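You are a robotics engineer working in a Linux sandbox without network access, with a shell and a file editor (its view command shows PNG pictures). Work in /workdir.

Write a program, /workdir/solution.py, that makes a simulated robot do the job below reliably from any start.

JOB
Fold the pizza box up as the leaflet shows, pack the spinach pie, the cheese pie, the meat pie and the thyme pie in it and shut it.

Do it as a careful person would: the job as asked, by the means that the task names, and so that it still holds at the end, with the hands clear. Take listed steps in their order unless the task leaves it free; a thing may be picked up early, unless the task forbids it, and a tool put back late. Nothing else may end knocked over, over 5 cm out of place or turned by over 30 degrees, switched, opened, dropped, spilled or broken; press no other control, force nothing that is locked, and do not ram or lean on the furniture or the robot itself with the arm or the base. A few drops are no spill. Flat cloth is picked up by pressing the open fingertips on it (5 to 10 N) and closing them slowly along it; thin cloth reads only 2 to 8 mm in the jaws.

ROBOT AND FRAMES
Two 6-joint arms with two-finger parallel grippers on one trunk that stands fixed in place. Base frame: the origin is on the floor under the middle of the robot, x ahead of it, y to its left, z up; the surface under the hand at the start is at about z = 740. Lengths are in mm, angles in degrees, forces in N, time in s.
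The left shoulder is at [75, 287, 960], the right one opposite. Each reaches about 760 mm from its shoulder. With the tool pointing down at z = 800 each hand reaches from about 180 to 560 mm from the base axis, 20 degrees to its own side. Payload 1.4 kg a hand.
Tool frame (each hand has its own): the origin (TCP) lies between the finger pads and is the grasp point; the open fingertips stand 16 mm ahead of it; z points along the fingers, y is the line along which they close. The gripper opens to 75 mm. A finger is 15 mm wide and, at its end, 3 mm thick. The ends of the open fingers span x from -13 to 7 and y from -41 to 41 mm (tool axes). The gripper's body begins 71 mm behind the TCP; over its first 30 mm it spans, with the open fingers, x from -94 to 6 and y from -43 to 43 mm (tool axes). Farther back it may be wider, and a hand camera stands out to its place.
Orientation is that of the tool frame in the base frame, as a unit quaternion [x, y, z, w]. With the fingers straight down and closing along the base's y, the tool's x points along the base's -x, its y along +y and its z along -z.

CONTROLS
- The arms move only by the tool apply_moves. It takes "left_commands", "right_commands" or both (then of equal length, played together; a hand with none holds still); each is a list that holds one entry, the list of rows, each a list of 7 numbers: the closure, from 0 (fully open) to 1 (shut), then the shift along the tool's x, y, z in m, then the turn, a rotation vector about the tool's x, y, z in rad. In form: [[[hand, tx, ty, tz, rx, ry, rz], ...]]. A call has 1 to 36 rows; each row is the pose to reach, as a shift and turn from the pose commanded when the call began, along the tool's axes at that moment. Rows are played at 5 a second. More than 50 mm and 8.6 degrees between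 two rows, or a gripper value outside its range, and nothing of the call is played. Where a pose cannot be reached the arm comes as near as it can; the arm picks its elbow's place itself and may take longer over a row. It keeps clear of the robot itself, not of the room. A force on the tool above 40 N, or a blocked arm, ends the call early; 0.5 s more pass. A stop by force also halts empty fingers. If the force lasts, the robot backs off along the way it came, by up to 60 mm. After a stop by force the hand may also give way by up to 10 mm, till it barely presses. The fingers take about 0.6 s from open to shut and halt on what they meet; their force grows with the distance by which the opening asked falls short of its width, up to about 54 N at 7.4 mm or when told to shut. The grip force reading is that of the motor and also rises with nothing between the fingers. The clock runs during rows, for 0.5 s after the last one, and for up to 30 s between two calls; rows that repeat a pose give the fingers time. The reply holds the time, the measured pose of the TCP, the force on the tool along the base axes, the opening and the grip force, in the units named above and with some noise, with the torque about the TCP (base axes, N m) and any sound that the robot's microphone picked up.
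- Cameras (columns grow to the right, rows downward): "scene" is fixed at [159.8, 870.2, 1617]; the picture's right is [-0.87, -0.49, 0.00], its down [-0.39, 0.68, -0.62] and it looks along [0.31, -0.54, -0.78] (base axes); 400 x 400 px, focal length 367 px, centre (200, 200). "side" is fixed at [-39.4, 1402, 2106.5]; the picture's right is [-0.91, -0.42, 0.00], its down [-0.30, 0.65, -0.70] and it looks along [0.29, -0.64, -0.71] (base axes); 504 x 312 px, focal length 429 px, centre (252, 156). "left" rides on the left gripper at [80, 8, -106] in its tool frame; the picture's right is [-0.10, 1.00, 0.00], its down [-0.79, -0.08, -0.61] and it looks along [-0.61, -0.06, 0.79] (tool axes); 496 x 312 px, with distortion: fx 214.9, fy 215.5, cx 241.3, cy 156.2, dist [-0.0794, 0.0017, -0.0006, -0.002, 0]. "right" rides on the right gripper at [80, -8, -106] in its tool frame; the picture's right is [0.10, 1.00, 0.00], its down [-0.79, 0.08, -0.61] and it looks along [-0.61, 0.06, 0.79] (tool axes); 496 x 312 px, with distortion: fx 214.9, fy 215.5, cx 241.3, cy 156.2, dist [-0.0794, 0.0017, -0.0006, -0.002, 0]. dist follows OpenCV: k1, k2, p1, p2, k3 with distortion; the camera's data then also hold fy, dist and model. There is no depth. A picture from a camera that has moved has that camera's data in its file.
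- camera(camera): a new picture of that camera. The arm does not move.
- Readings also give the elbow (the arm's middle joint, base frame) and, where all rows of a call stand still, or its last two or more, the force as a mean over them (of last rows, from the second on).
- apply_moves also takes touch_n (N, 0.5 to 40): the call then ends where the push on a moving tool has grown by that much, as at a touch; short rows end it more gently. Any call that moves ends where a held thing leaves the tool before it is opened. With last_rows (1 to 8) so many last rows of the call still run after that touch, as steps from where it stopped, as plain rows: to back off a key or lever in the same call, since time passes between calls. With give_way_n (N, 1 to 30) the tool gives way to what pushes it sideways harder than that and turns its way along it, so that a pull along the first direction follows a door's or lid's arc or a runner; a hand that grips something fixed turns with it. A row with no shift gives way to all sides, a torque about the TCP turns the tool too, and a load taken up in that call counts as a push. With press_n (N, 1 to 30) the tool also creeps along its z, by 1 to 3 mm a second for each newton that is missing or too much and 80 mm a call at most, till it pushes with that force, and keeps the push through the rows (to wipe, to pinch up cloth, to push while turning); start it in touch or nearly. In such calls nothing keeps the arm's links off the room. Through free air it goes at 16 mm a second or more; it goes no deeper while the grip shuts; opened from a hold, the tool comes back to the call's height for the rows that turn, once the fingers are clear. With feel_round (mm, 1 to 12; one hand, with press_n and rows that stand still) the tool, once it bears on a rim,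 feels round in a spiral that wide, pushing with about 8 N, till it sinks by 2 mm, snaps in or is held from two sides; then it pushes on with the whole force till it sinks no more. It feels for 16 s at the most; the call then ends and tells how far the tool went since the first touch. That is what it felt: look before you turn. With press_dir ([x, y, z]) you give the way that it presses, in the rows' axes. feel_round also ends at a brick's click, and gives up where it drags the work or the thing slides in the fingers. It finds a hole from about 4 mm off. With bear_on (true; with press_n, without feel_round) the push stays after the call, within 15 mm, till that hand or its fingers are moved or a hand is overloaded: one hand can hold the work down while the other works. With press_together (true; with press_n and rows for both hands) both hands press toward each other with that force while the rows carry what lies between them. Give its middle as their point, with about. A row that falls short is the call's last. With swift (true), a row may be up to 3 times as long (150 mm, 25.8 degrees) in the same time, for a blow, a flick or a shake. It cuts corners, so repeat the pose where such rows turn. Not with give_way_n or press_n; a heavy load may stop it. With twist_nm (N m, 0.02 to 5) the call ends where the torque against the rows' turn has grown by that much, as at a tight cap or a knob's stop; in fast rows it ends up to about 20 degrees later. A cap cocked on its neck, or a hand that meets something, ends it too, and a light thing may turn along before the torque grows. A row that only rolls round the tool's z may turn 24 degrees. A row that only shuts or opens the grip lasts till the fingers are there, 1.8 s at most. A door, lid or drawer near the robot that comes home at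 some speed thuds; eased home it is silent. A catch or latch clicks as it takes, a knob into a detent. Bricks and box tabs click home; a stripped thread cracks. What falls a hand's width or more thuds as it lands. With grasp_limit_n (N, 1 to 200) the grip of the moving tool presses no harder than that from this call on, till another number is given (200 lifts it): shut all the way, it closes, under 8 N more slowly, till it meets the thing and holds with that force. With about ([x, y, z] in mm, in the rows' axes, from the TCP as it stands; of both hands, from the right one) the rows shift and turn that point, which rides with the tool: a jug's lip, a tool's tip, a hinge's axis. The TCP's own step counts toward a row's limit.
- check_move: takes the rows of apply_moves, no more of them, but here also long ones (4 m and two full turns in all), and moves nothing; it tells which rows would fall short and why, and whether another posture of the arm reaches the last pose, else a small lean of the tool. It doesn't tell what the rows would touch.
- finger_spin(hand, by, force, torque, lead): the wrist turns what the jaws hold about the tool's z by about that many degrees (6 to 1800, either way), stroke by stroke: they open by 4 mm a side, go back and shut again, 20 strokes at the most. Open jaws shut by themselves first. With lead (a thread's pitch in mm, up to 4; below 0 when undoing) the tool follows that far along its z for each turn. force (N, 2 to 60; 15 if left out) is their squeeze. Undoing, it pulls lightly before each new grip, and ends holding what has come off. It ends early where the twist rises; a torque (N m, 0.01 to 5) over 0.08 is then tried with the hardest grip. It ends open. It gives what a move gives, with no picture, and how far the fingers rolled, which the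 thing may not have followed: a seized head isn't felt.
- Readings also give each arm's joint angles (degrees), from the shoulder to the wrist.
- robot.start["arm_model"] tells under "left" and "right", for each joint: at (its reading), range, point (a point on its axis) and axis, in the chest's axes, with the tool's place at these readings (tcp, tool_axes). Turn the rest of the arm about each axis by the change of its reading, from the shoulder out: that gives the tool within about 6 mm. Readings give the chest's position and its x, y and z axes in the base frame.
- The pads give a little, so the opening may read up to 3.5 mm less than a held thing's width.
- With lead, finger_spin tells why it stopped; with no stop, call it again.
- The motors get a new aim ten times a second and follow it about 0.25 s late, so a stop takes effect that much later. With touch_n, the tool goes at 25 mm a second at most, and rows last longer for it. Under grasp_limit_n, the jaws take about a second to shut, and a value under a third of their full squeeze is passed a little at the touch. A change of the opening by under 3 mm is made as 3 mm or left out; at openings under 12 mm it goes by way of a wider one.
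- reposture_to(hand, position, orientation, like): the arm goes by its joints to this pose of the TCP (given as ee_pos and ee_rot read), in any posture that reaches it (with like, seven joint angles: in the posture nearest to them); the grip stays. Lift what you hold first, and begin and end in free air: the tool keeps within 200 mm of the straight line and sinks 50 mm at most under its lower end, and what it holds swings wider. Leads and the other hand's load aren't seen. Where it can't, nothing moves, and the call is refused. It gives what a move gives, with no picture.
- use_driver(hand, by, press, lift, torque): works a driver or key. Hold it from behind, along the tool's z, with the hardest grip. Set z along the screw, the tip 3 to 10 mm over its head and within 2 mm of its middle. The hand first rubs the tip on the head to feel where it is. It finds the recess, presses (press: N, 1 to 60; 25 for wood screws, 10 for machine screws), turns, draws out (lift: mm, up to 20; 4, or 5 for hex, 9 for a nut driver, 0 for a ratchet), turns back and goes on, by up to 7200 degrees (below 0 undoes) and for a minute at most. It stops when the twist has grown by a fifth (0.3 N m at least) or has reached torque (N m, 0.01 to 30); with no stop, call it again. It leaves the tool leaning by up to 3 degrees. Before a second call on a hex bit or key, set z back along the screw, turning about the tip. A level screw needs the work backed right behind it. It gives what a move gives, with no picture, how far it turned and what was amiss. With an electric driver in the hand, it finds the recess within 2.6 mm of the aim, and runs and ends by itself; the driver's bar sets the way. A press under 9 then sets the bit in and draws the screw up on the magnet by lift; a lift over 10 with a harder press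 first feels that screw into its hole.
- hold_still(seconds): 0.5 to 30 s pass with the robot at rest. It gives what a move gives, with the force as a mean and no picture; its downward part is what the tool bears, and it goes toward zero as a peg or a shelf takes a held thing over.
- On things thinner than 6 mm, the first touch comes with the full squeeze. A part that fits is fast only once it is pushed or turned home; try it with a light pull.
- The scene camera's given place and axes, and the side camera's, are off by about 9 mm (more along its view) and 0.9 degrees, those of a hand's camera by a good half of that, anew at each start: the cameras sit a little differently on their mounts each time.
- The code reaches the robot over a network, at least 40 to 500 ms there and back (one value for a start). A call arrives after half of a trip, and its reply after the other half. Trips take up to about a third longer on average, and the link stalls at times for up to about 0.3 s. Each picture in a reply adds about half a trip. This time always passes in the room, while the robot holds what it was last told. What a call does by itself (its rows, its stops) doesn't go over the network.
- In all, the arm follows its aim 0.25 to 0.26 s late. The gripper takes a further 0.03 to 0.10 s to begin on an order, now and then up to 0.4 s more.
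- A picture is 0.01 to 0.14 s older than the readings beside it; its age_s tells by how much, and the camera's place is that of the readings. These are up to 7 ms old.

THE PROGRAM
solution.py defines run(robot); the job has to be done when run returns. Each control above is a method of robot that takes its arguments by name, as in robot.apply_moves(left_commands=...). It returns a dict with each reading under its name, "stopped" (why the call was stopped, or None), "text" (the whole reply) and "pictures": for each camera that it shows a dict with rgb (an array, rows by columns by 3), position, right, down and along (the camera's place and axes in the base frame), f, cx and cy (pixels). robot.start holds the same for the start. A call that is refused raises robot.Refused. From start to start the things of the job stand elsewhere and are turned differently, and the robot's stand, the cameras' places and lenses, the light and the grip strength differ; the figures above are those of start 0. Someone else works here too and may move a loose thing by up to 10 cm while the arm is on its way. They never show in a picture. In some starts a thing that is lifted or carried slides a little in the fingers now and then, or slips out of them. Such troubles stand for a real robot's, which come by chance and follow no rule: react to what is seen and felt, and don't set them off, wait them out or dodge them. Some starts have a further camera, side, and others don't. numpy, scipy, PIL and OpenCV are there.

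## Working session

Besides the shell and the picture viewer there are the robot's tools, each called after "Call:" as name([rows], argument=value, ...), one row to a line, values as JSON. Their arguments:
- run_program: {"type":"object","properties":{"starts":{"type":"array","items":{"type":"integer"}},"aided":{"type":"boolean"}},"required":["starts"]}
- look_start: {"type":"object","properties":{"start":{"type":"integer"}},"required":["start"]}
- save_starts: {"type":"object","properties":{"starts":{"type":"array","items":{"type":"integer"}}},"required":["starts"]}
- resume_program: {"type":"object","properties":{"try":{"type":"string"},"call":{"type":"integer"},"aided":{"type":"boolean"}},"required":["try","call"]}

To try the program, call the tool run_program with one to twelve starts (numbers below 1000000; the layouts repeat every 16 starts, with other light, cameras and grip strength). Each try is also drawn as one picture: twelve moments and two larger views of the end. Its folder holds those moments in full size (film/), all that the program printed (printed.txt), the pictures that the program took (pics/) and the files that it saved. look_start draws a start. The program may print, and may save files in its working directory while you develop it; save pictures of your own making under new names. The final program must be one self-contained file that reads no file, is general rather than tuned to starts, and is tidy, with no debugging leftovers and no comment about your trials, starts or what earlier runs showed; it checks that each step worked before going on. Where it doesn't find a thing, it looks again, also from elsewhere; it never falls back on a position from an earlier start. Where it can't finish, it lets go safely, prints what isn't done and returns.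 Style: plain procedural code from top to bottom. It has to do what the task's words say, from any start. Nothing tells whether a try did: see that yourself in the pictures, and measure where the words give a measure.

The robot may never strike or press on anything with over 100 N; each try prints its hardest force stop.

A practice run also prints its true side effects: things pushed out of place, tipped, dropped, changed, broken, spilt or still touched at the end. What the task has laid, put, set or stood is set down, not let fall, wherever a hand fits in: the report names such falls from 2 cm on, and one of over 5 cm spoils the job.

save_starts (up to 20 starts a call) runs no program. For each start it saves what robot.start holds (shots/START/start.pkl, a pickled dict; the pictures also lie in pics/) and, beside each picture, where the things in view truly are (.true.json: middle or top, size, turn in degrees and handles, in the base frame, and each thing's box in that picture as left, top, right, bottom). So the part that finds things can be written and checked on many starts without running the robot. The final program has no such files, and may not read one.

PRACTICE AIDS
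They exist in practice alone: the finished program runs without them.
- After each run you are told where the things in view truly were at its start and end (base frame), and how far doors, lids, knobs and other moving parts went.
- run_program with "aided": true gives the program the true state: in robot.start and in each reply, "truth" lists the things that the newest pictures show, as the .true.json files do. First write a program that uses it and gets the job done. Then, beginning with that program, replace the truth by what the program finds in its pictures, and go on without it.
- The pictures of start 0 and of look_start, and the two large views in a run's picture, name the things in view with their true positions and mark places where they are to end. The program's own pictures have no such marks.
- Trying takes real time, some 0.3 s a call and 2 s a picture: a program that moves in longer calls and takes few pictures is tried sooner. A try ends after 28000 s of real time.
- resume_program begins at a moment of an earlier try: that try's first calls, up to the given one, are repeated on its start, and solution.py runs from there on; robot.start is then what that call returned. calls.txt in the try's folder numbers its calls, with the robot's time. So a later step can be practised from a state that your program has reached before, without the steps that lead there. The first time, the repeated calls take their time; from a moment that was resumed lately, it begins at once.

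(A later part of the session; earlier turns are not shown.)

```bash
cd /workdir && cat src/60_pies.py src/70_job.py
```

```text
# ---------------------------------------------------------------- the tray

def see_tray(job, near, reach, distance=290):
    """Looks for the tray with the right hand's camera. Tells if it is seen."""
    if not view_from(job, "right", level(near, 0), distance):
        return False
    place, score = find_tray(job, look(job, "right")[0], np.asarray(near, float), reach)
    if score > 0.42:
        job.tray = place
    return score > 0.42


def locate_tray(job):
    """Finds the tray, searching the table to the right of the box if it isn't where it is expected."""
    spots = [(x, y) for y in (-150, -300, -20) for x in (420, 600)]
    if job.tray is None:
        place, score = find_tray(job, look(job, "scene")[0], np.array([480.0, -200.0]), 300)
        first = [place[:2]] if score > 0.35 else []
    else:
        first = [job.tray[:2]]
    for spot in first + spots:
        if see_tray(job, spot, 200, 350) and see_tray(job, job.tray[:2], 50):
            return
    raise Failed("the tray is not to be found")


def rim_grip(place, style, rise):
    """The pose with the jaws astride one of the tray's four rims."""
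    quarter, side, lean, back = style
    out = turn(UP, place[2] + quarter)[:, 0]
    ahead = side * cross(out, UP)
    R = tool_axes(rising(ahead, lean - 90), side * out)
    return level(place, TRAY_FLOOR + 2.5 + rise) + (94 if quarter % 180 else 84) * out - back * ahead - R @ TIP, R


def slide_tray(job, goal):
    """Slides the tray by its rim to a place."""
    hand = "right"
    for _ in range(4):
        goal[2] = job.tray[2] + (goal[2] - job.tray[2] + 90) % 180 - 90
        if np.linalg.norm((goal - job.tray) * (1, 1, 1.5)) < 16:
            return
        way = np.degrees(np.arctan2(*(goal - job.tray)[1::-1])) - job.tray[2]
        quarters = sorted((0, 90, 180, 270), key=lambda quarter: -abs(np.cos(np.radians(quarter - way))))
        styles = [(quarter, side, lean, back) for back in (0, 55) for lean in (0, 12, 24, 34, 42)
                  for quarter in quarters for side in (1, -1)]
        style = choose(job, hand, styles, lambda style: [(*rim_grip(place, style, rise), 24)
                                                         for place in (job.tray, goal) for rise in (70, 0)], 14)
        if style is None:
            raise Failed("the tray's rim is out of reach")
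        travel(job, hand, *rim_grip(job.tray, style, 110), 75)
        place, score = find_tray(job, look(job, hand)[0], job.tray[:2], 30)
        LOGP('   slide', style, goal, place, '%.2f' % score)
        place[2] = job.tray[2] + (place[2] - job.tray[2] + 90) % 180 - 90
        if score > 0.3 and abs(place[2] - job.tray[2]) < 8:
            start = job.tray = place
            follow(job, hand, [(*rim_grip(start, style, 30), 24)], speed=14, grasp_limit_n=200)
            touch_down(job, hand, *rim_grip(start, style, 0), 24, 3)
            follow(job, hand, [(*rim_grip(start, style, 1), 24)], rest=0)
            settle(job, hand, *rim_grip(start, style, 0), 24, within=1.5)
            move_jaws(job, hand, 0, 5)
            if 0.5 < opening_of(job, hand) < 8:
                follow(job, hand, [(*rim_grip(start + share * (goal - start), style, 3), 0)
                                   for share in np.linspace(0, 1, 5)], speed=8, spin=2)
                settle(job, hand, *rim_grip(goal, style, 1), 0, within=3)
                job.tray, job.tray_slid = goal.copy(), True
            move_jaws(job, hand, 22, 3)
            follow(job, hand, [(*rim_grip(job.tray, style, 70), 22)])
        locate_tray(job)
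    raise Failed("the tray does not slide to its place")


def clear_tray(job):
    """Slides the tray, if need be, out of the way of the box's front and well within reach."""
    x = max(FRONT_PLACE[0], job.table_edge + 60)
    front = placed(panel_frames(np.r_[x, FRONT_PLACE[1:], np.zeros(14)]), EDGE_PANEL, EDGE_POINT)[EDGE_PANEL >= NAMES.index("front")]

    def trouble(place):
        reach = np.linalg.norm(place[:2] - job.arm["right"].points[0][:2])
        crowding = max(0, 35 - from_tray(place, front)) + max(0, 20 - from_tray(place, level((x, FRONT_PLACE[1] - 160), 0)))
        return np.linalg.norm(place - job.tray) + 6 * crowding + 6 * max(0, reach - 550)

    places = [job.tray + (dx, dy, 0) for dx in range(-150, 41, 10) for dy in range(-240, 41, 10)]
    places = [place for place in places if min(job.tray[0], job.table_edge + 120) <= place[0] <= max(job.tray[0], job.far_limit - 130)]
    goal = min(places, key=trouble)
    felt = job.tray[1] + (TRAY @ turn(UP, job.tray[2])[:2, :2].T)[:, 1].min() + 10
    while goal[1] - 75 < felt and tap(job, "right", level((min(goal[0], 480), felt - 32), 0)):
        felt -= 32
    goal = min((place for place in places if place[1] - 75 >= felt), key=trouble)
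    LOGP('tray', job.tray, 'felt', felt, 'goal', goal)
    if np.linalg.norm(goal - job.tray) > 24:
        slide_tray(job, goal)


def push_box(job, length):
    """Pushes the box back by its front wall."""
    def pose_at(style, v, height):
        R = heading(job) @ turn(UP, -style[1]) @ tool_axes(rising(np.array([0, 1, 0]), style[0] - 90), (-1, 0, 0))
        return at(job, 0, v, height) - R @ TIP, R, 0

    path = [(-125, 85), (-125, 25), (length - 106, 25), (length - 125, 25), (length - 135, 85)]
    style = choose(job, "right", [(lean, swing) for lean in (30, 40) for swing in (0, 20, 35)],
                   lambda style: [pose_at(style, *place) for place in path[:2]] + [pose_at(style, path[2][0], 110)], 12)
    if style is None:
        raise Failed("the front wall is out of reach")
    travel(job, "right", *pose_at(style, *path[0]))
    recheck(job, "right")
    follow(job, "right", [pose_at(style, *place) for place in path[1:]], speed=7)
    for index, value in enumerate(at(job, 0, length, 0)[:2]):
        loosen(job, index, 10, value)
    unsettle(job, 0, 6)
    survey(job, (0, 0))


def return_tray(job):
    """Puts the tray back where it stood."""
    locate_tray(job)
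    if job.tray_home is None or not job.tray_slid:
        return
    box = placed(panel_frames(job.x[BOX]), EDGE_PANEL, EDGE_POINT)
    length = next(length for length in range(0, 400, 5) if from_tray(job.tray_home, box + length * heading(job)[:, 1]) > 22)
    if length:
        push_box(job, length + 8)
    slide_tray(job, job.tray_home.copy())


# ---------------------------------------------------------------- the pies

GENTLE = 3.2
SLOTS = [(30, 34), (-42, 34), (30, -38), (-42, -38)]
SLOTS += [(u, v) for u in (-55, -25, 10, 50) for v in (-52, -10, 25, 58)]


def floor_at(job, point):
    """The height of what a pie at this point stands on."""
    if from_tray(job.tray, level(point, 0)) == 0:
        return TRAY_FLOOR
    return 2 * HALF_CARD if from_card(panel_frames(job.x[BOX]), level(point, HALF_CARD)) == 0 else 0.0


def in_box(job, point):
    return np.abs((point[:2] - job.x[:2]) @ heading(job)[:2, :2]).max() < 62


def pie_grip(point, floor, way, lean, rise):
    """The pose with the pads round a pie's middle, the fingers leaning toward a direction."""
    ahead = turn(UP, way)[:, 0]
    R = tool_axes(rising(ahead, lean - 90), cross(UP, ahead))
    return level(point, floor + 3.5 + rise) + (1 + 0.13 * lean) * ahead - R @ TIP, R


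def pie_ways(name, place):
    """The directions from which a pie can be taken by two parallel sides, each with the point between those."""
    if name == "spinach":
        return [(place[2] + corner + side, place[:2] + 6 * turn(UP, place[2] + corner)[:2, 0])
                for corner in (0, 120, 240) for side in (90, -90)]
    return [(place[2] + way, place[:2]) for way in range(0, 360, 90 if name == "meat" else 15)]


def see_pie(job, name, first):
    """Finds a pie, looking first round one point, then all round the tray and the box. Gives it and the others seen."""
    tray, box = job.tray[:2], job.x[:2]
    for spot in [first, tray, box, (tray + box) / 2] + [tray + step for step in ((0, -120), (-120, 0), (120, 0), (0, 120))]:
        if not view_from(job, "right", level(spot, 0), 270):
            continue
        view = look(job, "right")[0]
        found = {each: find_pie(job, view, each, spot, 130, floor_at(job, spot)) for each in PIES}
        LOGP('   see', name, spot, ' '.join('%.2f' % score for _, score in found.values()), found[name][0], when=found[name][1] < 0.55)
        if found[name][1] <= 0.42 and in_box(job, first):
            place, score = find_pie(job, view, name, first, 18, 2 * HALF_CARD)
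            found[name] = place, score + 0.17
        if found[name][1] > 0.42:
            return found.pop(name)[0], [place[:2] for place, score in found.values() if score > 0.42]
    raise Failed("the %s pie is not to be found" % name)


def finger_room(point, way, opening, others, walls):
    """The room that the open fingertips have round a point, to other pies and to the walls round them."""
    tips = np.array([turn(UP, way)[:2, :2] @ (x, side * (opening / 2 + 4)) for x in (-14, 0, 10) for side in (1, -1)]) + point
    place, half = walls
    to_walls = np.abs(half - np.abs((tips - place[:2]) @ turn(UP, place[2])[:2, :2])).min()
    return min([to_walls] + [np.linalg.norm(tips - other, axis=1).min() - 29 for other in others])


def grip_style(job, ways, floor, opening, others, walls, leans):
    """The handiest of the directions (with their points) and leans for the right hand to stand astride a pie."""
    def awkwardness(style):
        way, point, lean = style
        away = point - job.arm["right"].points[0][:2]
        askew = abs((way - np.degrees(np.arctan2(away[1], away[0])) + 180) % 360 - 180)
        return 0.4 * askew + abs(lean - leans[0]) + 12 * max(0, 7 - finger_room(point, way, opening, others, walls))

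    styles = sorted([(way, point, lean) for way, point in ways for lean in leans], key=awkwardness)
    return choose(job, "right", styles[:60], lambda style: [(*pie_grip(style[1], floor, style[0], style[2], rise), opening)
                                                            for rise in (70, 0)], 6)


def slot_style(job, opening, lean):
    """A free place in the box, and how the hand stands there, leaning as nearly by so much as may be."""
    others = list(job.packed.values())
    leans = [lean] + [each for each in (0, 8, 16, 22, 28, 34) if each != lean]
    for slot in SLOTS:
        point = at(job, *slot, 0)[:2]
        if all(np.linalg.norm(point - other) > 63 for other in others):
            ways = [(job.x[2] + way, point) for way in range(-30, 121, 15)]
            if style := grip_style(job, ways, 2 * HALF_CARD, opening, others, (job.x[:3], (88, 90)), leans):
                return style
    raise Failed("no free place in the box is in reach")


def carry_pie(job, name, place, others):
    """Takes a pie gently, carries it low and sets it down in the box. Gives where it should now be."""
    hand, floor, wide = "right", floor_at(job, place), 74 if name == "spinach" else 68
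    lean = slot_style(job, wide - 5, 10)[2]
    walls = (job.tray, (82, 92)) if floor == TRAY_FLOOR else (job.x[:3], (95, 95))
    style = grip_style(job, pie_ways(name, place), floor, wide, others, walls, [lean, 0, 8, 16, 22, 28, 34, 40])
    if style is None:
        raise Failed("the %s pie is out of reach" % name)
    way, point, lean = style
    slot_way, slot, slot_lean = slot_style(job, wide - 5, lean)
    travel(job, hand, *pie_grip(point, floor, way, lean, 70), 75)
    seen, score = find_pie(job, look(job, hand)[0], name, place[:2], 25, floor)
    LOGP(name, 'take %.0f %d' % (way, lean), seen - place, '%.2f' % score, 'put %.0f %d' % (slot_way, slot_lean), to_box(job, level(slot, 0))[:2])
    if score < 0.38:
        return place[:2]
    way, point = min(pie_ways(name, seen if PIES[name][1] else np.r_[seen[:2], way]), key=lambda option: abs((option[0] - way + 180) % 360 - 180))
    follow(job, hand, [(*pie_grip(point, floor, way, lean, 26), wide)], speed=12, grasp_limit_n=GENTLE)
    settle(job, hand, *pie_grip(point, floor, way, lean, 26), wide, within=1.5)
    grip = pie_grip(point, floor, way, lean, 0)
    touch_down(job, hand, *grip, wide, floor + 0.5 + 4 * np.sin(np.radians(lean)))
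    follow(job, hand, [(grip[0] + UP, grip[1], wide)], rest=0)
    settle(job, hand, *grip, wide, within=1.5)
    move_jaws(job, hand, 0, 10)
    width = opening_of(job, hand)
    if not 34 < width < 64:
        move_jaws(job, hand, wide, 5)
        follow(job, hand, [(*pie_grip(point, floor, way, lean, 70), wide)])
        return point
    slot_way, low = way + (slot_way - way + 180) % 360 - 180, 1.5 + 26 * abs(np.sin(np.radians(slot_lean - lean)))
    path = [pie_grip(point, floor, way, lean, rise) for rise in (5, 30)]
    for share in np.linspace(0, 1, 13):
        spot = point + share * (slot - point)
        from_box = np.linalg.norm(np.maximum(np.abs((spot - job.x[:2]) @ heading(job)[:2, :2]) - 104, 0))
        path.append(pie_grip(spot, floor, way + share * (slot_way - way), lean + share * (slot_lean - lean), np.interp(from_box, (55, 110), (66, 30))))
    down = pie_grip(slot, 2 * HALF_CARD, slot_way, slot_lean, low)
    stopped = follow(job, hand, [(*step, 0) for step in path], speed=11)
    LOGP('   held %.1f %.1f -> %.1f' % (width, job.reading['right_grip_force'], opening_of(job, hand)))
    if opening_of(job, hand) < 25:
        nudge(job, hand, 15 * UP)
        return pose(job, hand)[0][:2]
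    if stopped:
        follow(job, hand, [(*path[-1], 0)])
    settle(job, hand, *path[-1], 0, tries=1, within=2)
    nudge(job, hand, down[0] + 6 * UP - path[-1][0])
    settle(job, hand, *down, 0, within=1.5)
    move_jaws(job, hand, wide - 5, 5)
    nudge(job, hand, 66 * UP)
    return slot


def pack_pie(job, name):
    """Carries a pie over till it is seen to lie well inside the box."""
    if name in job.packed:
        return
    locate_tray(job)
    spot = job.tray[:2]
    for _ in range(6):
        place, others = see_pie(job, name, spot)
        if in_box(job, place):
            job.packed[name] = place[:2]
            LOGP('   packed', to_box(job, level(place, 0))[:2], [(t['centre'], t['tilt']) for t in [job.robot.truth.get(name + ' pie')] if t])
            return
        spot = carry_pie(job, name, place, others)
    raise Failed("the %s pie does not get into the box" % name)
# ---------------------------------------------------------------- the job

WALL_PLACE, FRONT_PLACE = (398, 230, 2), (385, 120, 6)
EARS = ("near back ear", "far back ear", "far front ear", "near front ear")


def find_blank(job):
    """Finds the flat blank, and learns from looking at it how the left arm truly stands."""
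    job.x[:3] = 430, 200, 0
    for spot in (None, (430, 250), (400, 450), (480, 50)):
        if spot:
            park(job, "right")
            view_from(job, "left", level(spot, 0), 420)
        views = look(job, "scene", "left") if spot else look(job, "scene")
        place, score = max((find_box(job, view) for view in views), key=lambda found: found[1])
        fit = supposing(job, views, list(zip(range(3), (30, 30, 4), place)))
        if score > 0.4 and fit.share > 0.5:
            break
    else:
        raise Failed("the blank is not to be found")
    job.x, job.P = fit.x, fit.P
    calibrate(job, "left", [(0, 60, 330, 0, 0), (0, 200, 300, 50, 0), (0, -60, 300, -60, 0),
                            (-40, 30, 260, -90, 10), (-40, 30, 260, 90, 10)])
    job.far_limit = placed(panel_frames(job.x[BOX]), EDGE_PANEL, EDGE_POINT)[:, 0].max() + 55


def make_room(job):
    park(job, "left")
    calibrate(job, "right", [(0, -150, 330, 0, 0), (0, -170, 280, 40, 10)])
    locate_tray(job)
    if job.tray_home is None:
        job.tray_home = job.tray.copy()
    feel_table_edge(job)
    park(job, "left")
    clear_tray(job)
    park(job, "right")


def raise_sides(job):
    first, second = ("near side", "far side") if job.x[0] >= 400 else ("far side", "near side")
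    raise_flap(job, first, 50)
    for name in (second, first):
        shift_box(job, WALL_PLACE)
        raise_flap(job, name, 84 if name == "far side" else 64)


def fold_ears(job):
    shift_box(job, WALL_PLACE)
    survey(job, (0, 200), way=90)
    calibrate(job, "right", [(0, -120, 330, 0, 0), (0, -150, 280, -60, 0), (0, -120, 280, 50, 10), (0, -60, 260, -50, 20)])
    for u, swing, names in ((-62, 0, EARS[:3]), (62, 15, EARS[3:])):
        names = [name for name in names if job.x[CREASE[name]] < 70]
        if names:
            hold = hold_box(job, "right", [(u, -195)], facing_from(job, "right", u, -195) + swing, (34, 25), 16)
            for name in names:
                fold_ear(job, name)
            survey(job, (0, 100), way=0)
            let_go(job, "right", hold)
    park(job, "right")


def fold_front(job):
    shift_box(job, FRONT_PLACE)
    hold = clamp_side(job)
    roll_front(job, hold)
    latch_front(job)
    park(job, "right")
    let_go(job, "left", hold)
    for name, angle in (("front", 89.5), ("top", 81), ("inner", 98), ("near side", 89), ("far side", 89)):
        loosen(job, CREASE[name], 1, angle)
    survey(job, (0, -60), way=0, guesses=[
        [(CREASE[name], 10, angle) for name, angle in zip(("front", "top", "inner"), angles)]
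        for angles in ((5, 3, 3), (50, 3, 3), (50, 55, 45), (50, 30, 85))])
    if job.x[CREASE["front"]] < 80 or job.clicks < 2:
        raise Failed("the front wall's tabs are not home")


def raise_lid_flaps(job):
    for name, needs in (("near wing", [(-92, 270)]), ("far wing", []), ("flap", [])):
        if job.x[CREASE[name]] < 83:
            shift_box(job, FRONT_PLACE, needs)
            survey(job, (0, 250))
            raise_flap(job, name, 83)


def raise_back_wall(job):
    shift_box(job, FRONT_PLACE)
    hold = hold_box(job, "right", [(45, 0), (30, 0), (10, 0), (0, -20)], 88, (35, 28), 13)
    raise_back(job)
    let_go(job, "right", hold)
    park(job, "right")
    survey(job, (0, 200), way=0, distance=330, guesses=[[(CREASE["back"], 6, angle)] for angle in (5, 48)])
    if job.x[CREASE["back"]] < 12:
        raise Failed("the back wall does not stay up")


def pack_pies(job):
    park(job, "left")
    for name in PIES:
        pack_pie(job, name)
    park(job, "right")


def shut_box(job):
    survey(job, (0, 200), way=0, distance=330)
    shut_lid(job, guard_front(job))
    park(job, "right")
    survey(job, (0, 0), way=0, distance=300, guesses=[[(CREASE["back"], 6, back), (CREASE["lid"], 8, lid)] for back, lid in ((85, 72), (70, 45))])
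    if job.x[CREASE["back"]] + job.x[CREASE["lid"]] < 174:
        raise Failed("the lid is not shut")


def tidy_up(job):
    park(job, "left")
    return_tray(job)
    park(job, "right")


def back_off(job):
    """Lets go of whatever the hands hold, lifts them clear and looks again."""
    for hand in HANDS[::-1]:
        try:
            resume(job, hand)
            p, R = aimed_pose(job, hand)
            if p[2] < TABLE + 130:
                move_jaws(job, hand, min(opening_of(job, hand) + 20, 75), 4)
                follow(job, hand, [(p + 30 * UP, R, job.grip[hand]), (p + 80 * UP, lean_back(job, hand, p, 12) @ R, job.grip[hand])])
            park(job, hand)
        except (Failed, job.robot.Refused) as trouble:
            print("The %s hand could not draw back: %s." % (hand, trouble))
    unsettle(job, 8, 3)
    observe(job, "scene", "left")


STEPS = [("find the blank", find_blank), ("make room", make_room), ("raise the side walls", raise_sides),
         ("fold the ears in", fold_ears), ("roll the front wall over", fold_front),
         ("raise the lid's wings and flap", raise_lid_flaps), ("raise the back wall", raise_back_wall),
         ("pack the pies", pack_pies), ("shut the lid", shut_box), ("put the tray back", tidy_up)]
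```

```bash
cd /workdir && cat src/80_dev.py m1.py mk.sh d.sh dry.py; cat t_ov.py
```

```text
# ---- development aids
import pickle, os
np.set_printoptions(precision=1,suppress=True,linewidth=220)
TRUE_NAME={'pizza box '+a:b for a,b in {'left side':'near side','right side':'far side','left front ear':'near front ear','right front ear':'far front ear','left back ear':'near back ear','right back ear':'far back ear','front wall':'front','wall top':'top','inner wall':'inner','back wall':'back','lid':'lid','left lid wing':'near wing','right lid wing':'far wing','lid flap':'flap'}.items()}
SHORT={n:(''.join(w[0] for w in n.split()) if ' ' in n else n) for n in NAMES}
LOG=[]
def true_text(reply,skip0=True):
    T=reply.get('truth') or []
    return ' '.join(f"{SHORT[TRUE_NAME[t['name']]]}={t['now']:.1f}" for t in T if t['name'] in TRUE_NAME and (abs(t['now'])>0.6 or not skip0))+' |'+' '.join(f" {t['centre']} {t['yaw']} tilt {t['tilt']}" for t in T if t['name']=='pizza box')
class Spy:
    def __init__(s,robot): s.r=robot; s.start=robot.start; s.Refused=robot.Refused; s.n=0; s.last=robot.start; s.job=None; s.truth={}; s.aided='truth' in robot.start
    def __getattr__(s,name):
        def call(**kw):
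            o=getattr(s.r,name)(**kw); s.n+=1
            if name=='camera':
                for t in o.get('truth') or []: s.truth[t['name']]=t
                LOG.append(dict(n=s.n,cam=kw['camera'],pic=o['pictures'][kw['camera']],read={k:v for k,v in s.last.items() if k not in('pictures','text')},truth=o.get('truth'),x=None if s.job is None else s.job.x.copy(),P=None if s.job is None else s.job.P.astype(np.float32)))
                s.cam=o
            elif 'left_ee_pos' in o:
                s.last=o
                extra=[l for l in o['text'].split('\n') if l.split(':')[0] not in o or 'sound' in l or 'heard' in l]
                if o['stopped'] or extra: print('   #%d'%s.n,(o['stopped'] or '').split(';')[0][11:],*extra)
            return o
        return call
def spy_begin(robot,state=None):
    spy=Spy(robot)
    if state is None: job=begin(spy)
    else:
        job=SimpleNamespace(**pickle.load(open(state,'rb'))); job.robot=spy; spy.n=job.n; spy.last=job.reading
    if isinstance(job.tray,tuple): job.tray=np.r_[job.tray[0][:2],np.degrees(np.arctan2(job.tray[1][1,0],job.tray[1][0,0]))]
    spy.job=job
    return job
def keep(job,tag=''):
    d={k:v for k,v in vars(job).items() if k!='robot'}; d['n']=job.robot.n; d['reading']={k:v for k,v in job.reading.items() if k!='pictures'}
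    pickle.dump(d,open(f'state_{job.robot.n}.pkl','wb')); print('== kept',job.robot.n,tag)
def dump(): pickle.dump(LOG,open('log.pkl','wb'))
def to_box(job,p): return (p-[job.x[0],job.x[1],TABLE])@turn(UP,job.x[2])
def tell(job,hand,tag='',cam=None):
    p,R=pose(job,hand); a,Ra=aimed_pose(job,hand); o=job.reading; B=turn(UP,job.x[2])
    g=o[hand+'_opening']/2
    s=f"#{job.robot.n} {tag} tips {to_box(job,p+R@[2,-g,16])} {to_box(job,p+R@[2,g,16])} lag {(p-a)@B} {to_vector(R@Ra.T)@B} F {np.array(o.get(hand+'_mean force',o[hand+'_wrist_force']))@B} op {2*g} {o[hand+'_grip_force']}"
    if cam:
        look(job,cam); s+=' T: '+true_text(job.robot.cam)
    print(s)
def est(job): return str(job.x[:3])+' '+' '.join(f"{SHORT[n]}={job.x[i]:.0f}" for n,i in CREASE.items() if abs(job.x[i])>0.6)


MOVES=[]
_play=play
def play(job,hand,steps,**o):
    s=_play(job,hand,steps,**o)
    MOVES.append(dict(x=job.x.copy(),n=job.robot.n,hand=hand,aim=steps[-1][0].copy(),q=job.q[hand].copy(),stop=s,read={k:v for k,v in job.reading.items() if k not in('pictures','text','truth')}))
    return s
def dump(): pickle.dump(LOG,open('log.pkl','wb')); pickle.dump(MOVES,open('moves.pkl','wb'))
def truth_of(job,name):
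    if not job.robot.aided: return np.nan
    for cam in('scene','left','right'):
        look(job,cam)
        for t in job.robot.cam.get('truth') or []:
            if TRUE_NAME.get(t['name'])==name: return t['now']
    return np.nan
def LOGP(*a,when=True):
    if when: print(*a)
def DEBUG(job,site,tag):
    h=site.hand; o=opening_of(job,h); p,R=pose(job,h)
    print(f"  #{job.robot.n} {SHORT[site.name]} {tag} {site.along},{site.side} tilt {np.degrees(np.arcsin(R[2,1]*site.side)):.0f}/{site.tilt} op {o:.1f} true {truth_of(job,site.name):.0f}",end='')
def AFTER(job,name):
    t=truth_of(job,name); print(f' -> est {job.x[CREASE[name]]:.0f} true {t:.0f} at {job.x[:3]} sh {job.share:.2f}'+(' BAD' if abs(t-job.x[CREASE[name]])>8 else ''))
def TRUE(job,*names):
    return ' '.join(w for w in all_truth(job).split('|')[0].split() if w.split('=')[0] in [SHORT[n] for n in names])
def cheat(job,cams=('scene','left')):
    for cam in cams:
        look(job,cam)
        for t in job.robot.cam.get('truth') or []:
            if t['name'] in TRUE_NAME: loosen(job,CREASE[TRUE_NAME[t['name']]],1,t['now'])
def all_truth(job,cams=('scene','left')):
    T={}
    for cam in cams if job.robot.aided else ():
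        look(job,cam)
        for t in job.robot.cam.get('truth') or []: T[t['name']]=t
    return true_text({'truth':list(T.values())})
def TELL(job,tag,hand=None,only=None):
    if hand:
        p,R=pose(job,hand); a,Ra=aimed_pose(job,hand); B=heading(job); T=dict(w.split('=') for w in all_truth(job,('scene',hand)).split('|')[0].split())
        print(f"#{job.robot.n} {tag} tip {to_box(job,p+R@(TIP+(0,np.sign(R[:,1]@B[:,1])*opening_of(job,hand)/2,0)))} lag {np.round((p-a)@B).astype(int)} F {np.round(force_on(job,hand)@B).astype(int)} op {opening_of(job,hand)} T:",' '.join(f'{k}={float(T[k]):.0f}' for k in only.split() if k in T))
    else: print(f'#{job.robot.n}',tag,'est',est(job),'sh %.2f\n      T:'%job.share,re.sub(r'\.\d','',all_truth(job)))
def dev_tray(job):
    look(job,'scene'); P=np.array([t['centre'] for n,t in {**{t['name']:t for t in job.robot.start.get('truth') or []},**job.robot.truth}.items() if n.endswith(' pie')])
    c=P.mean(0); z=(((P-c)[:,:2]@[1,1j])**4).sum(); job.tray=np.r_[c[:2],np.degrees(np.angle(-z))/4]; print('tray',len(P),c)
def resumed(robot):
    import glob
    for f in sorted(glob.glob('/workdir/runs/*/state_*.pkl'))[::-1][:400]:
        r=pickle.load(open(f,'rb'))['reading']
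        if abs(r['time']-robot.start['time'])<3 and np.abs(np.array(r['left_ee_pos'])-robot.start['left_ee_pos']).max()<1.5 and np.abs(np.array(r['right_ee_pos'])-robot.start['right_ee_pos']).max()<1.5:
            print('state',f); return spy_begin(robot,f)
    raise Exception('no state')
import traceback,time
FIRST,LAST,TRIES=0,99,2
def run(robot):
    job=spy_begin(robot) if FIRST==0 or 'DRY' in globals() else resumed(robot)
    try:
        for k,(words,step) in enumerate(STEPS):
            if (k<FIRST and 'DRY' not in globals()) or k>LAST: continue
            for attempt in range(TRIES):
                try: step(job); break
                except (Failed,robot.Refused) as e:
                    print("FAILED",words,str(e)[:150],[(f.name) for f in traceback.extract_tb(e.__traceback__)][1:])
                    if 'DRY' in globals(): return
                    keep(job,'failed'); back_off(job); TELL(job,'backed off')
            else: return
            if k>1: TELL(job,words)
            keep(job,'%d t=%.0f'%(k,job.reading['time']))
    finally: dump()
#!/bin/bash
# usage: mk.sh main-file  -> solution.py with the dev aids
cd /workdir; cat src/[0-7]*.py src/80_dev.py "$1" > solution.py; cat src/[0-7]*.py src/80_dev.py > core.py
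#!/bin/bash
# dry-run all layouts
cd /workdir; export OMP_NUM_THREADS=1 OPENBLAS_NUM_THREADS=1
(python3 dry.py 0 1 2 3 4 5 6 7 "$@" > /tmp/a.txt 2>&1 &  python3 dry.py 8 9 10 11 12 13 14 15 "$@" > /tmp/b.txt 2>&1; wait); cat /tmp/a.txt /tmp/b.txt | grep -v '^tray'
"""kinematic dry run of solution.py: checks reach and row sizes. usage: dry.py starts..."""
import os,sys,types,numpy as np,io,contextlib,pickle,traceback,time
import lib0
for st in [int(a) for a in sys.argv[1:] if a[0]!='-'] or [9]:
    ROOM=[0]; G={'ROOM':ROOM}; exec(compile(open('solution.py').read().replace('    return min(room)','    ROOM[0]=room; return min(room)'),'solution.py','exec'),G)
    rows=[0]
    def play(job,hand,steps,**o):
        p0,R0=G['forward'](job.arm[hand],job.aim[hand])[:2]
        for q,g in steps:
            p,R=G['forward'](job.arm[hand],q)[:2]
            assert np.linalg.norm(p-p0)<50 and np.linalg.norm(G['to_vector'](R@R0.T))<8.6,'row too long'
            p0,R0=p,R
        rows[0]+=len(steps)+3
        job.q[hand]=q.copy(); job.aim[hand]=q.copy(); job.grip[hand]=g; S=[f.name for f in traceback.extract_stack()]; job.clicks+='latch_front' in S; job.reading[hand+'_opening']=max(g,48 if 'pinch_flap' in S or 'carry_pie' in S else 9 if 'latch_front' in S else 2.5); job.reading[hand+'_wrist_force']=job.reading[hand+'_mean force']=[0,0,19]; job.told[hand]=(p,R)
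    G['play']=play; G['DRY']=True
    _fv=G['fit_views']; G['fit_views']=lambda j,v,**k:_fv(j,v,**k) if v and v[0]!='view' else (j.x,j.P,np.ones((15,2))*20)
    G['card_covered']=lambda *a:0; G['look']=lambda job,*a:['view']*len(a); G['learn_mount']=lambda *a:False
    for n in('cheat','DEBUG','TELL','AFTER','tell','keep','dump','felt_height'): G[n]=lambda *a,**k:None
    G['truth_of']=G['all_truth']=lambda *a:20
    TR=lib0.truth(st); PI={n[:-4]:t for n,t in TR.items() if n.endswith(' pie')}; C0=np.mean([t['centre'][:2] for t in PI.values()],0)
    d=np.subtract(PI['thyme']['centre'],PI['spinach']['centre'])+np.subtract(PI['cheese']['centre'],PI['meat']['centre']); TY=np.degrees(np.arctan2(d[1],d[0]))-90
    G['find_tray']=lambda job,*a:((np.r_[C0,TY%180] if job.tray is None else job.tray.copy()),0.9)
    def find_pie(job,view,n,near,*a):
        if n in getattr(job,'dry_in',{}): return np.r_[job.dry_in[n][:2],0],0.9
        return np.r_[PI[n]['centre'][:2]+job.tray[:2]-C0,PI[n]['yaw']+(-30 if n=='spinach' else 0)],0.9
    G['find_pie']=find_pie
    bp=lib0.boxpose(st); G['find_box']=lambda job,v:(np.array([bp['x'],bp['y'],bp['yaw']]),0.9)
    _cp=G['carry_pie']
    def carry(job,n,*a): r=_cp(job,n,*a); job.dry_in={**getattr(job,'dry_in',{}),n:r}; return r
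    G['carry_pie']=carry
    G['TRUE']=lambda *a:''
    if '-vv' not in sys.argv: G['LOGP']=lambda *a,**k:None
    END={0:-280,1:-428,6:-478,8:-378,15:-415,10:-410,11:-437,3:-437}.get(st,C0[1]-150)
    SEED=int(os.environ.get('SEED',0)); rng=np.random.default_rng(SEED*100+st)
    if SEED:
        _b=G['begin']
        def begin(r):
            j=_b(r)
            for h in G['HANDS']: j.x[G['PART'][h]]+=rng.normal(size=28)*G['ARM_SPREAD']*0.8
            return j
        G['begin']=begin
        _u=G['unsettle']
        def unsettle(j,a,b):
            if a>=4: j.x[:3]+=np.clip(rng.normal(size=3),-1.7,1.7)*(a*0.9,a*0.6,b*0.7)
        G['unsettle']=unsettle
    EDGE={0:262,1:292,2:275,3:338,4:180,5:130,6:150,7:190,8:135,9:190,10:235,11:200,12:185,13:280,14:250,15:275}[st]
    G['touch_down']=lambda job,hand,p,R,o,h:G['follow'](job,hand,[(p,R,o)]) or (p[0]>EDGE and p[1]>END)
    if '-vv' in sys.argv: G['TELL']=lambda job,tag,hand=None,only=None:(hand and tag[:4] not in('back','lid ')) or print('  ',tag,G['est'](job))
    if '-w' in sys.argv:
        _ch=G['choose']
        def why(job,hand,poses):
            q=G['MID_JOINTS']*1.0; fr=G['panel_frames'](job.x[:17]); out=[]
            for p,R,o in poses:
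                q2,miss=G['inverse'](job.arm[hand],job.x[G['PART'][hand]],p,R,q)
                if miss>1: return out+['unreachable %.0f q %s'%(miss,np.round(q2))]
                q=q2; lim=job.arm[hand].range; tl=np.minimum(q-lim[:,0],lim[:,1]-q)
                c=G['clearance'](job,hand,q,o,fr); r=ROOM[0]
                out.append('j%d:%.0f el%.0f c%d:%.0f'%(tl.argmin(),tl.min(),q[2],np.argmin(r),c))
            return out
        def choose(job,hand,styles,poses_of,enough=20):
            s=_ch(job,hand,styles,poses_of,enough)
            if s is None or os.environ.get('IN') in [f.name for f in traceback.extract_stack()]:
                print(' style',s,'at',job.x[:3])
                for st in list(styles)[:int(os.environ.get("NS",12))]: print('  ',st,why(job,hand,poses_of(st)))
            return s
        G['choose']=choose
    _sb=G['spy_begin']
    class R:
        start=lib0.load(st); Refused=Exception
        start['truth']=list(lib0.truth(st).values())
        hold_still=staticmethod(lambda **k:R.start); check_move=staticmethod(lambda **k:{'text':''})
    out=io.StringIO(); t=time.time()
    try:
        with contextlib.redirect_stdout(out): G['run'](R)
        F=[l[:230] for l in out.getvalue().split('\n') if 'FAILED' in l]
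        print(st,*F) if F else print(st,'ok %ds/%dc; '%(rows[0]/5,time.time()-t),end='')
    except Exception as e:
        tb=traceback.extract_tb(e.__traceback__); print(st,'FAILED',repr(e),[(f.name,f.lineno) for f in tb[1:]])
    if '-v' in sys.argv or '-vv' in sys.argv: print(out.getvalue(),end='')
"""overlay: t_ov.py run start n0 n1 [name=val ...] ; draws estimate edges after the fit on the pictures n0..n1"""
from core import *
import lib0,sys
class Rb: pass
def load_views(run,st,n0,n1):
    r=Rb(); r.start=lib0.load(st%16); job=begin(r); out=[]
    for L in lib0.logs(run,st):
        if n0<=L['n']<=n1:
            note(job,L['read']); job.x=L['x'].copy(); job.P=L['P'].astype(float); out.append((L,make_view(job,L['cam'],L['pic'])))
    return job,out
def draw(job,view,pic,x,S=1.5):
    im=cv2.resize(pic['rgb'],None,fx=S,fy=S,interpolation=cv2.INTER_CUBIC).copy()
    k,pts,px,nm=seen_edges(job,view,panel_frames(x[BOX]))
    if len(k):
        sh,f=find_edges(view,px,nm,np.full(len(k),3.0))
        for p,ok in zip(px,f): cv2.circle(im,tuple(np.round((p+0.5)*S-0.5).astype(int).tolist()),1,(0,160,255) if ok else (255,0,0),-1)
    out=np.zeros((600,744,3),np.uint8); out[:im.shape[0],:im.shape[1]]=im[:600,:744]; return out
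if __name__=='__main__':
    run,st,n0,n1=map(int,sys.argv[1:5])
    job,V=load_views(run,st,n0,n1); print([(L['n'],L['cam']) for L,v in V])
    job.x=V[0][0]['x'].copy(); job.P=V[0][0]['P'].astype(float)
    ch=[(CREASE[[n for n in NAMES if SHORT[n]==a.split('=')[0]][0]],2,float(a.split('=')[1])) for a in sys.argv[5:]]
    fit=supposing(job,[v for L,v in V],ch); job.x=fit.x; print(est(job),fit.share,fit.merit)
    lib0.save('ov',lib0.mosaic([draw(job,v,L['pic'],fit.x) for L,v in V],2))
```

```bash
cd /workdir && cp -r src bak/src_ctx8 && ./mk.sh m1.py; for s in 1 2 3; do echo "SEED $s"; SEED=$s ./d.sh; echo; done
```

```text
SEED 1
0 ok 913s/7c; 1 FAILED raise the back wall the right hand finds no place to hold the box ['raise_back_wall', 'hold_box']
2 ok 977s/9c; 3 FAILED raise the lid's wings and flap the near wing is out of reach ['raise_lid_flaps', 'raise_flap']
4 ok 858s/6c; 5 ok 901s/7c; 6 ok 982s/7c; 7 ok 902s/6c; 8 ok 947s/7c; 9 ok 850s/6c; 10 ok 931s/8c; 11 FAILED raise the side walls a pose is out of the left arm's reach ['raise_sides', 'raise_flap', 'stand_flap', 'straddle', 'travel']
12 ok 884s/6c; 13 FAILED raise the lid's wings and flap the near wing is out of reach ['raise_lid_flaps', 'raise_flap']
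14 FAILED raise the back wall the right hand finds no place to hold the box ['raise_back_wall', 'hold_box']
15 ok 989s/7c; 

SEED 2
0 ok 876s/7c; 1 ok 980s/8c; 2 FAILED raise the side walls the near side is out of reach ['raise_sides', 'raise_flap']
3 ok 941s/9c; 4 FAILED raise the back wall the right hand finds no place to hold the box ['raise_back_wall', 'hold_box']
5 FAILED raise the back wall the right hand finds no place to hold the box ['raise_back_wall', 'hold_box']
6 FAILED raise the back wall the right hand finds no place to hold the box ['raise_back_wall', 'hold_box']
7 ok 913s/7c; 8 FAILED raise the back wall the right hand finds no place to hold the box ['raise_back_wall', 'hold_box']
9 FAILED raise the back wall the right hand finds no place to hold the box ['raise_back_wall', 'hold_box']
10 FAILED raise the back wall the right hand finds no place to hold the box ['raise_back_wall', 'hold_box']
11 ok 954s/8c; 12 ok 888s/7c; 13 FAILED raise the side walls the near side is out of reach ['raise_sides', 'raise_flap']
14 ok 910s/7c; 15 ok 981s/7c; 

SEED 3
0 FAILED raise the back wall the right hand finds no place to hold the box ['raise_back_wall', 'hold_box']
1 ok 992s/9c; 2 ok 1002s/8c; 3 FAILED raise the lid's wings and flap the near wing is out of reach ['raise_lid_flaps', 'raise_flap']
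4 ok 867s/6c; 5 ok 887s/7c; 6 ok 954s/7c; 7 ok 909s/7c; 8 ok 930s/6c; 9 ok 850s/6c; 10 ok 931s/7c; 11 ok 962s/8c; 12 ok 883s/7c; 13 FAILED raise the side walls the near side is out of reach ['raise_sides', 'raise_flap']
14 ok 949s/8c; 15 ok 990s/7c; 
```

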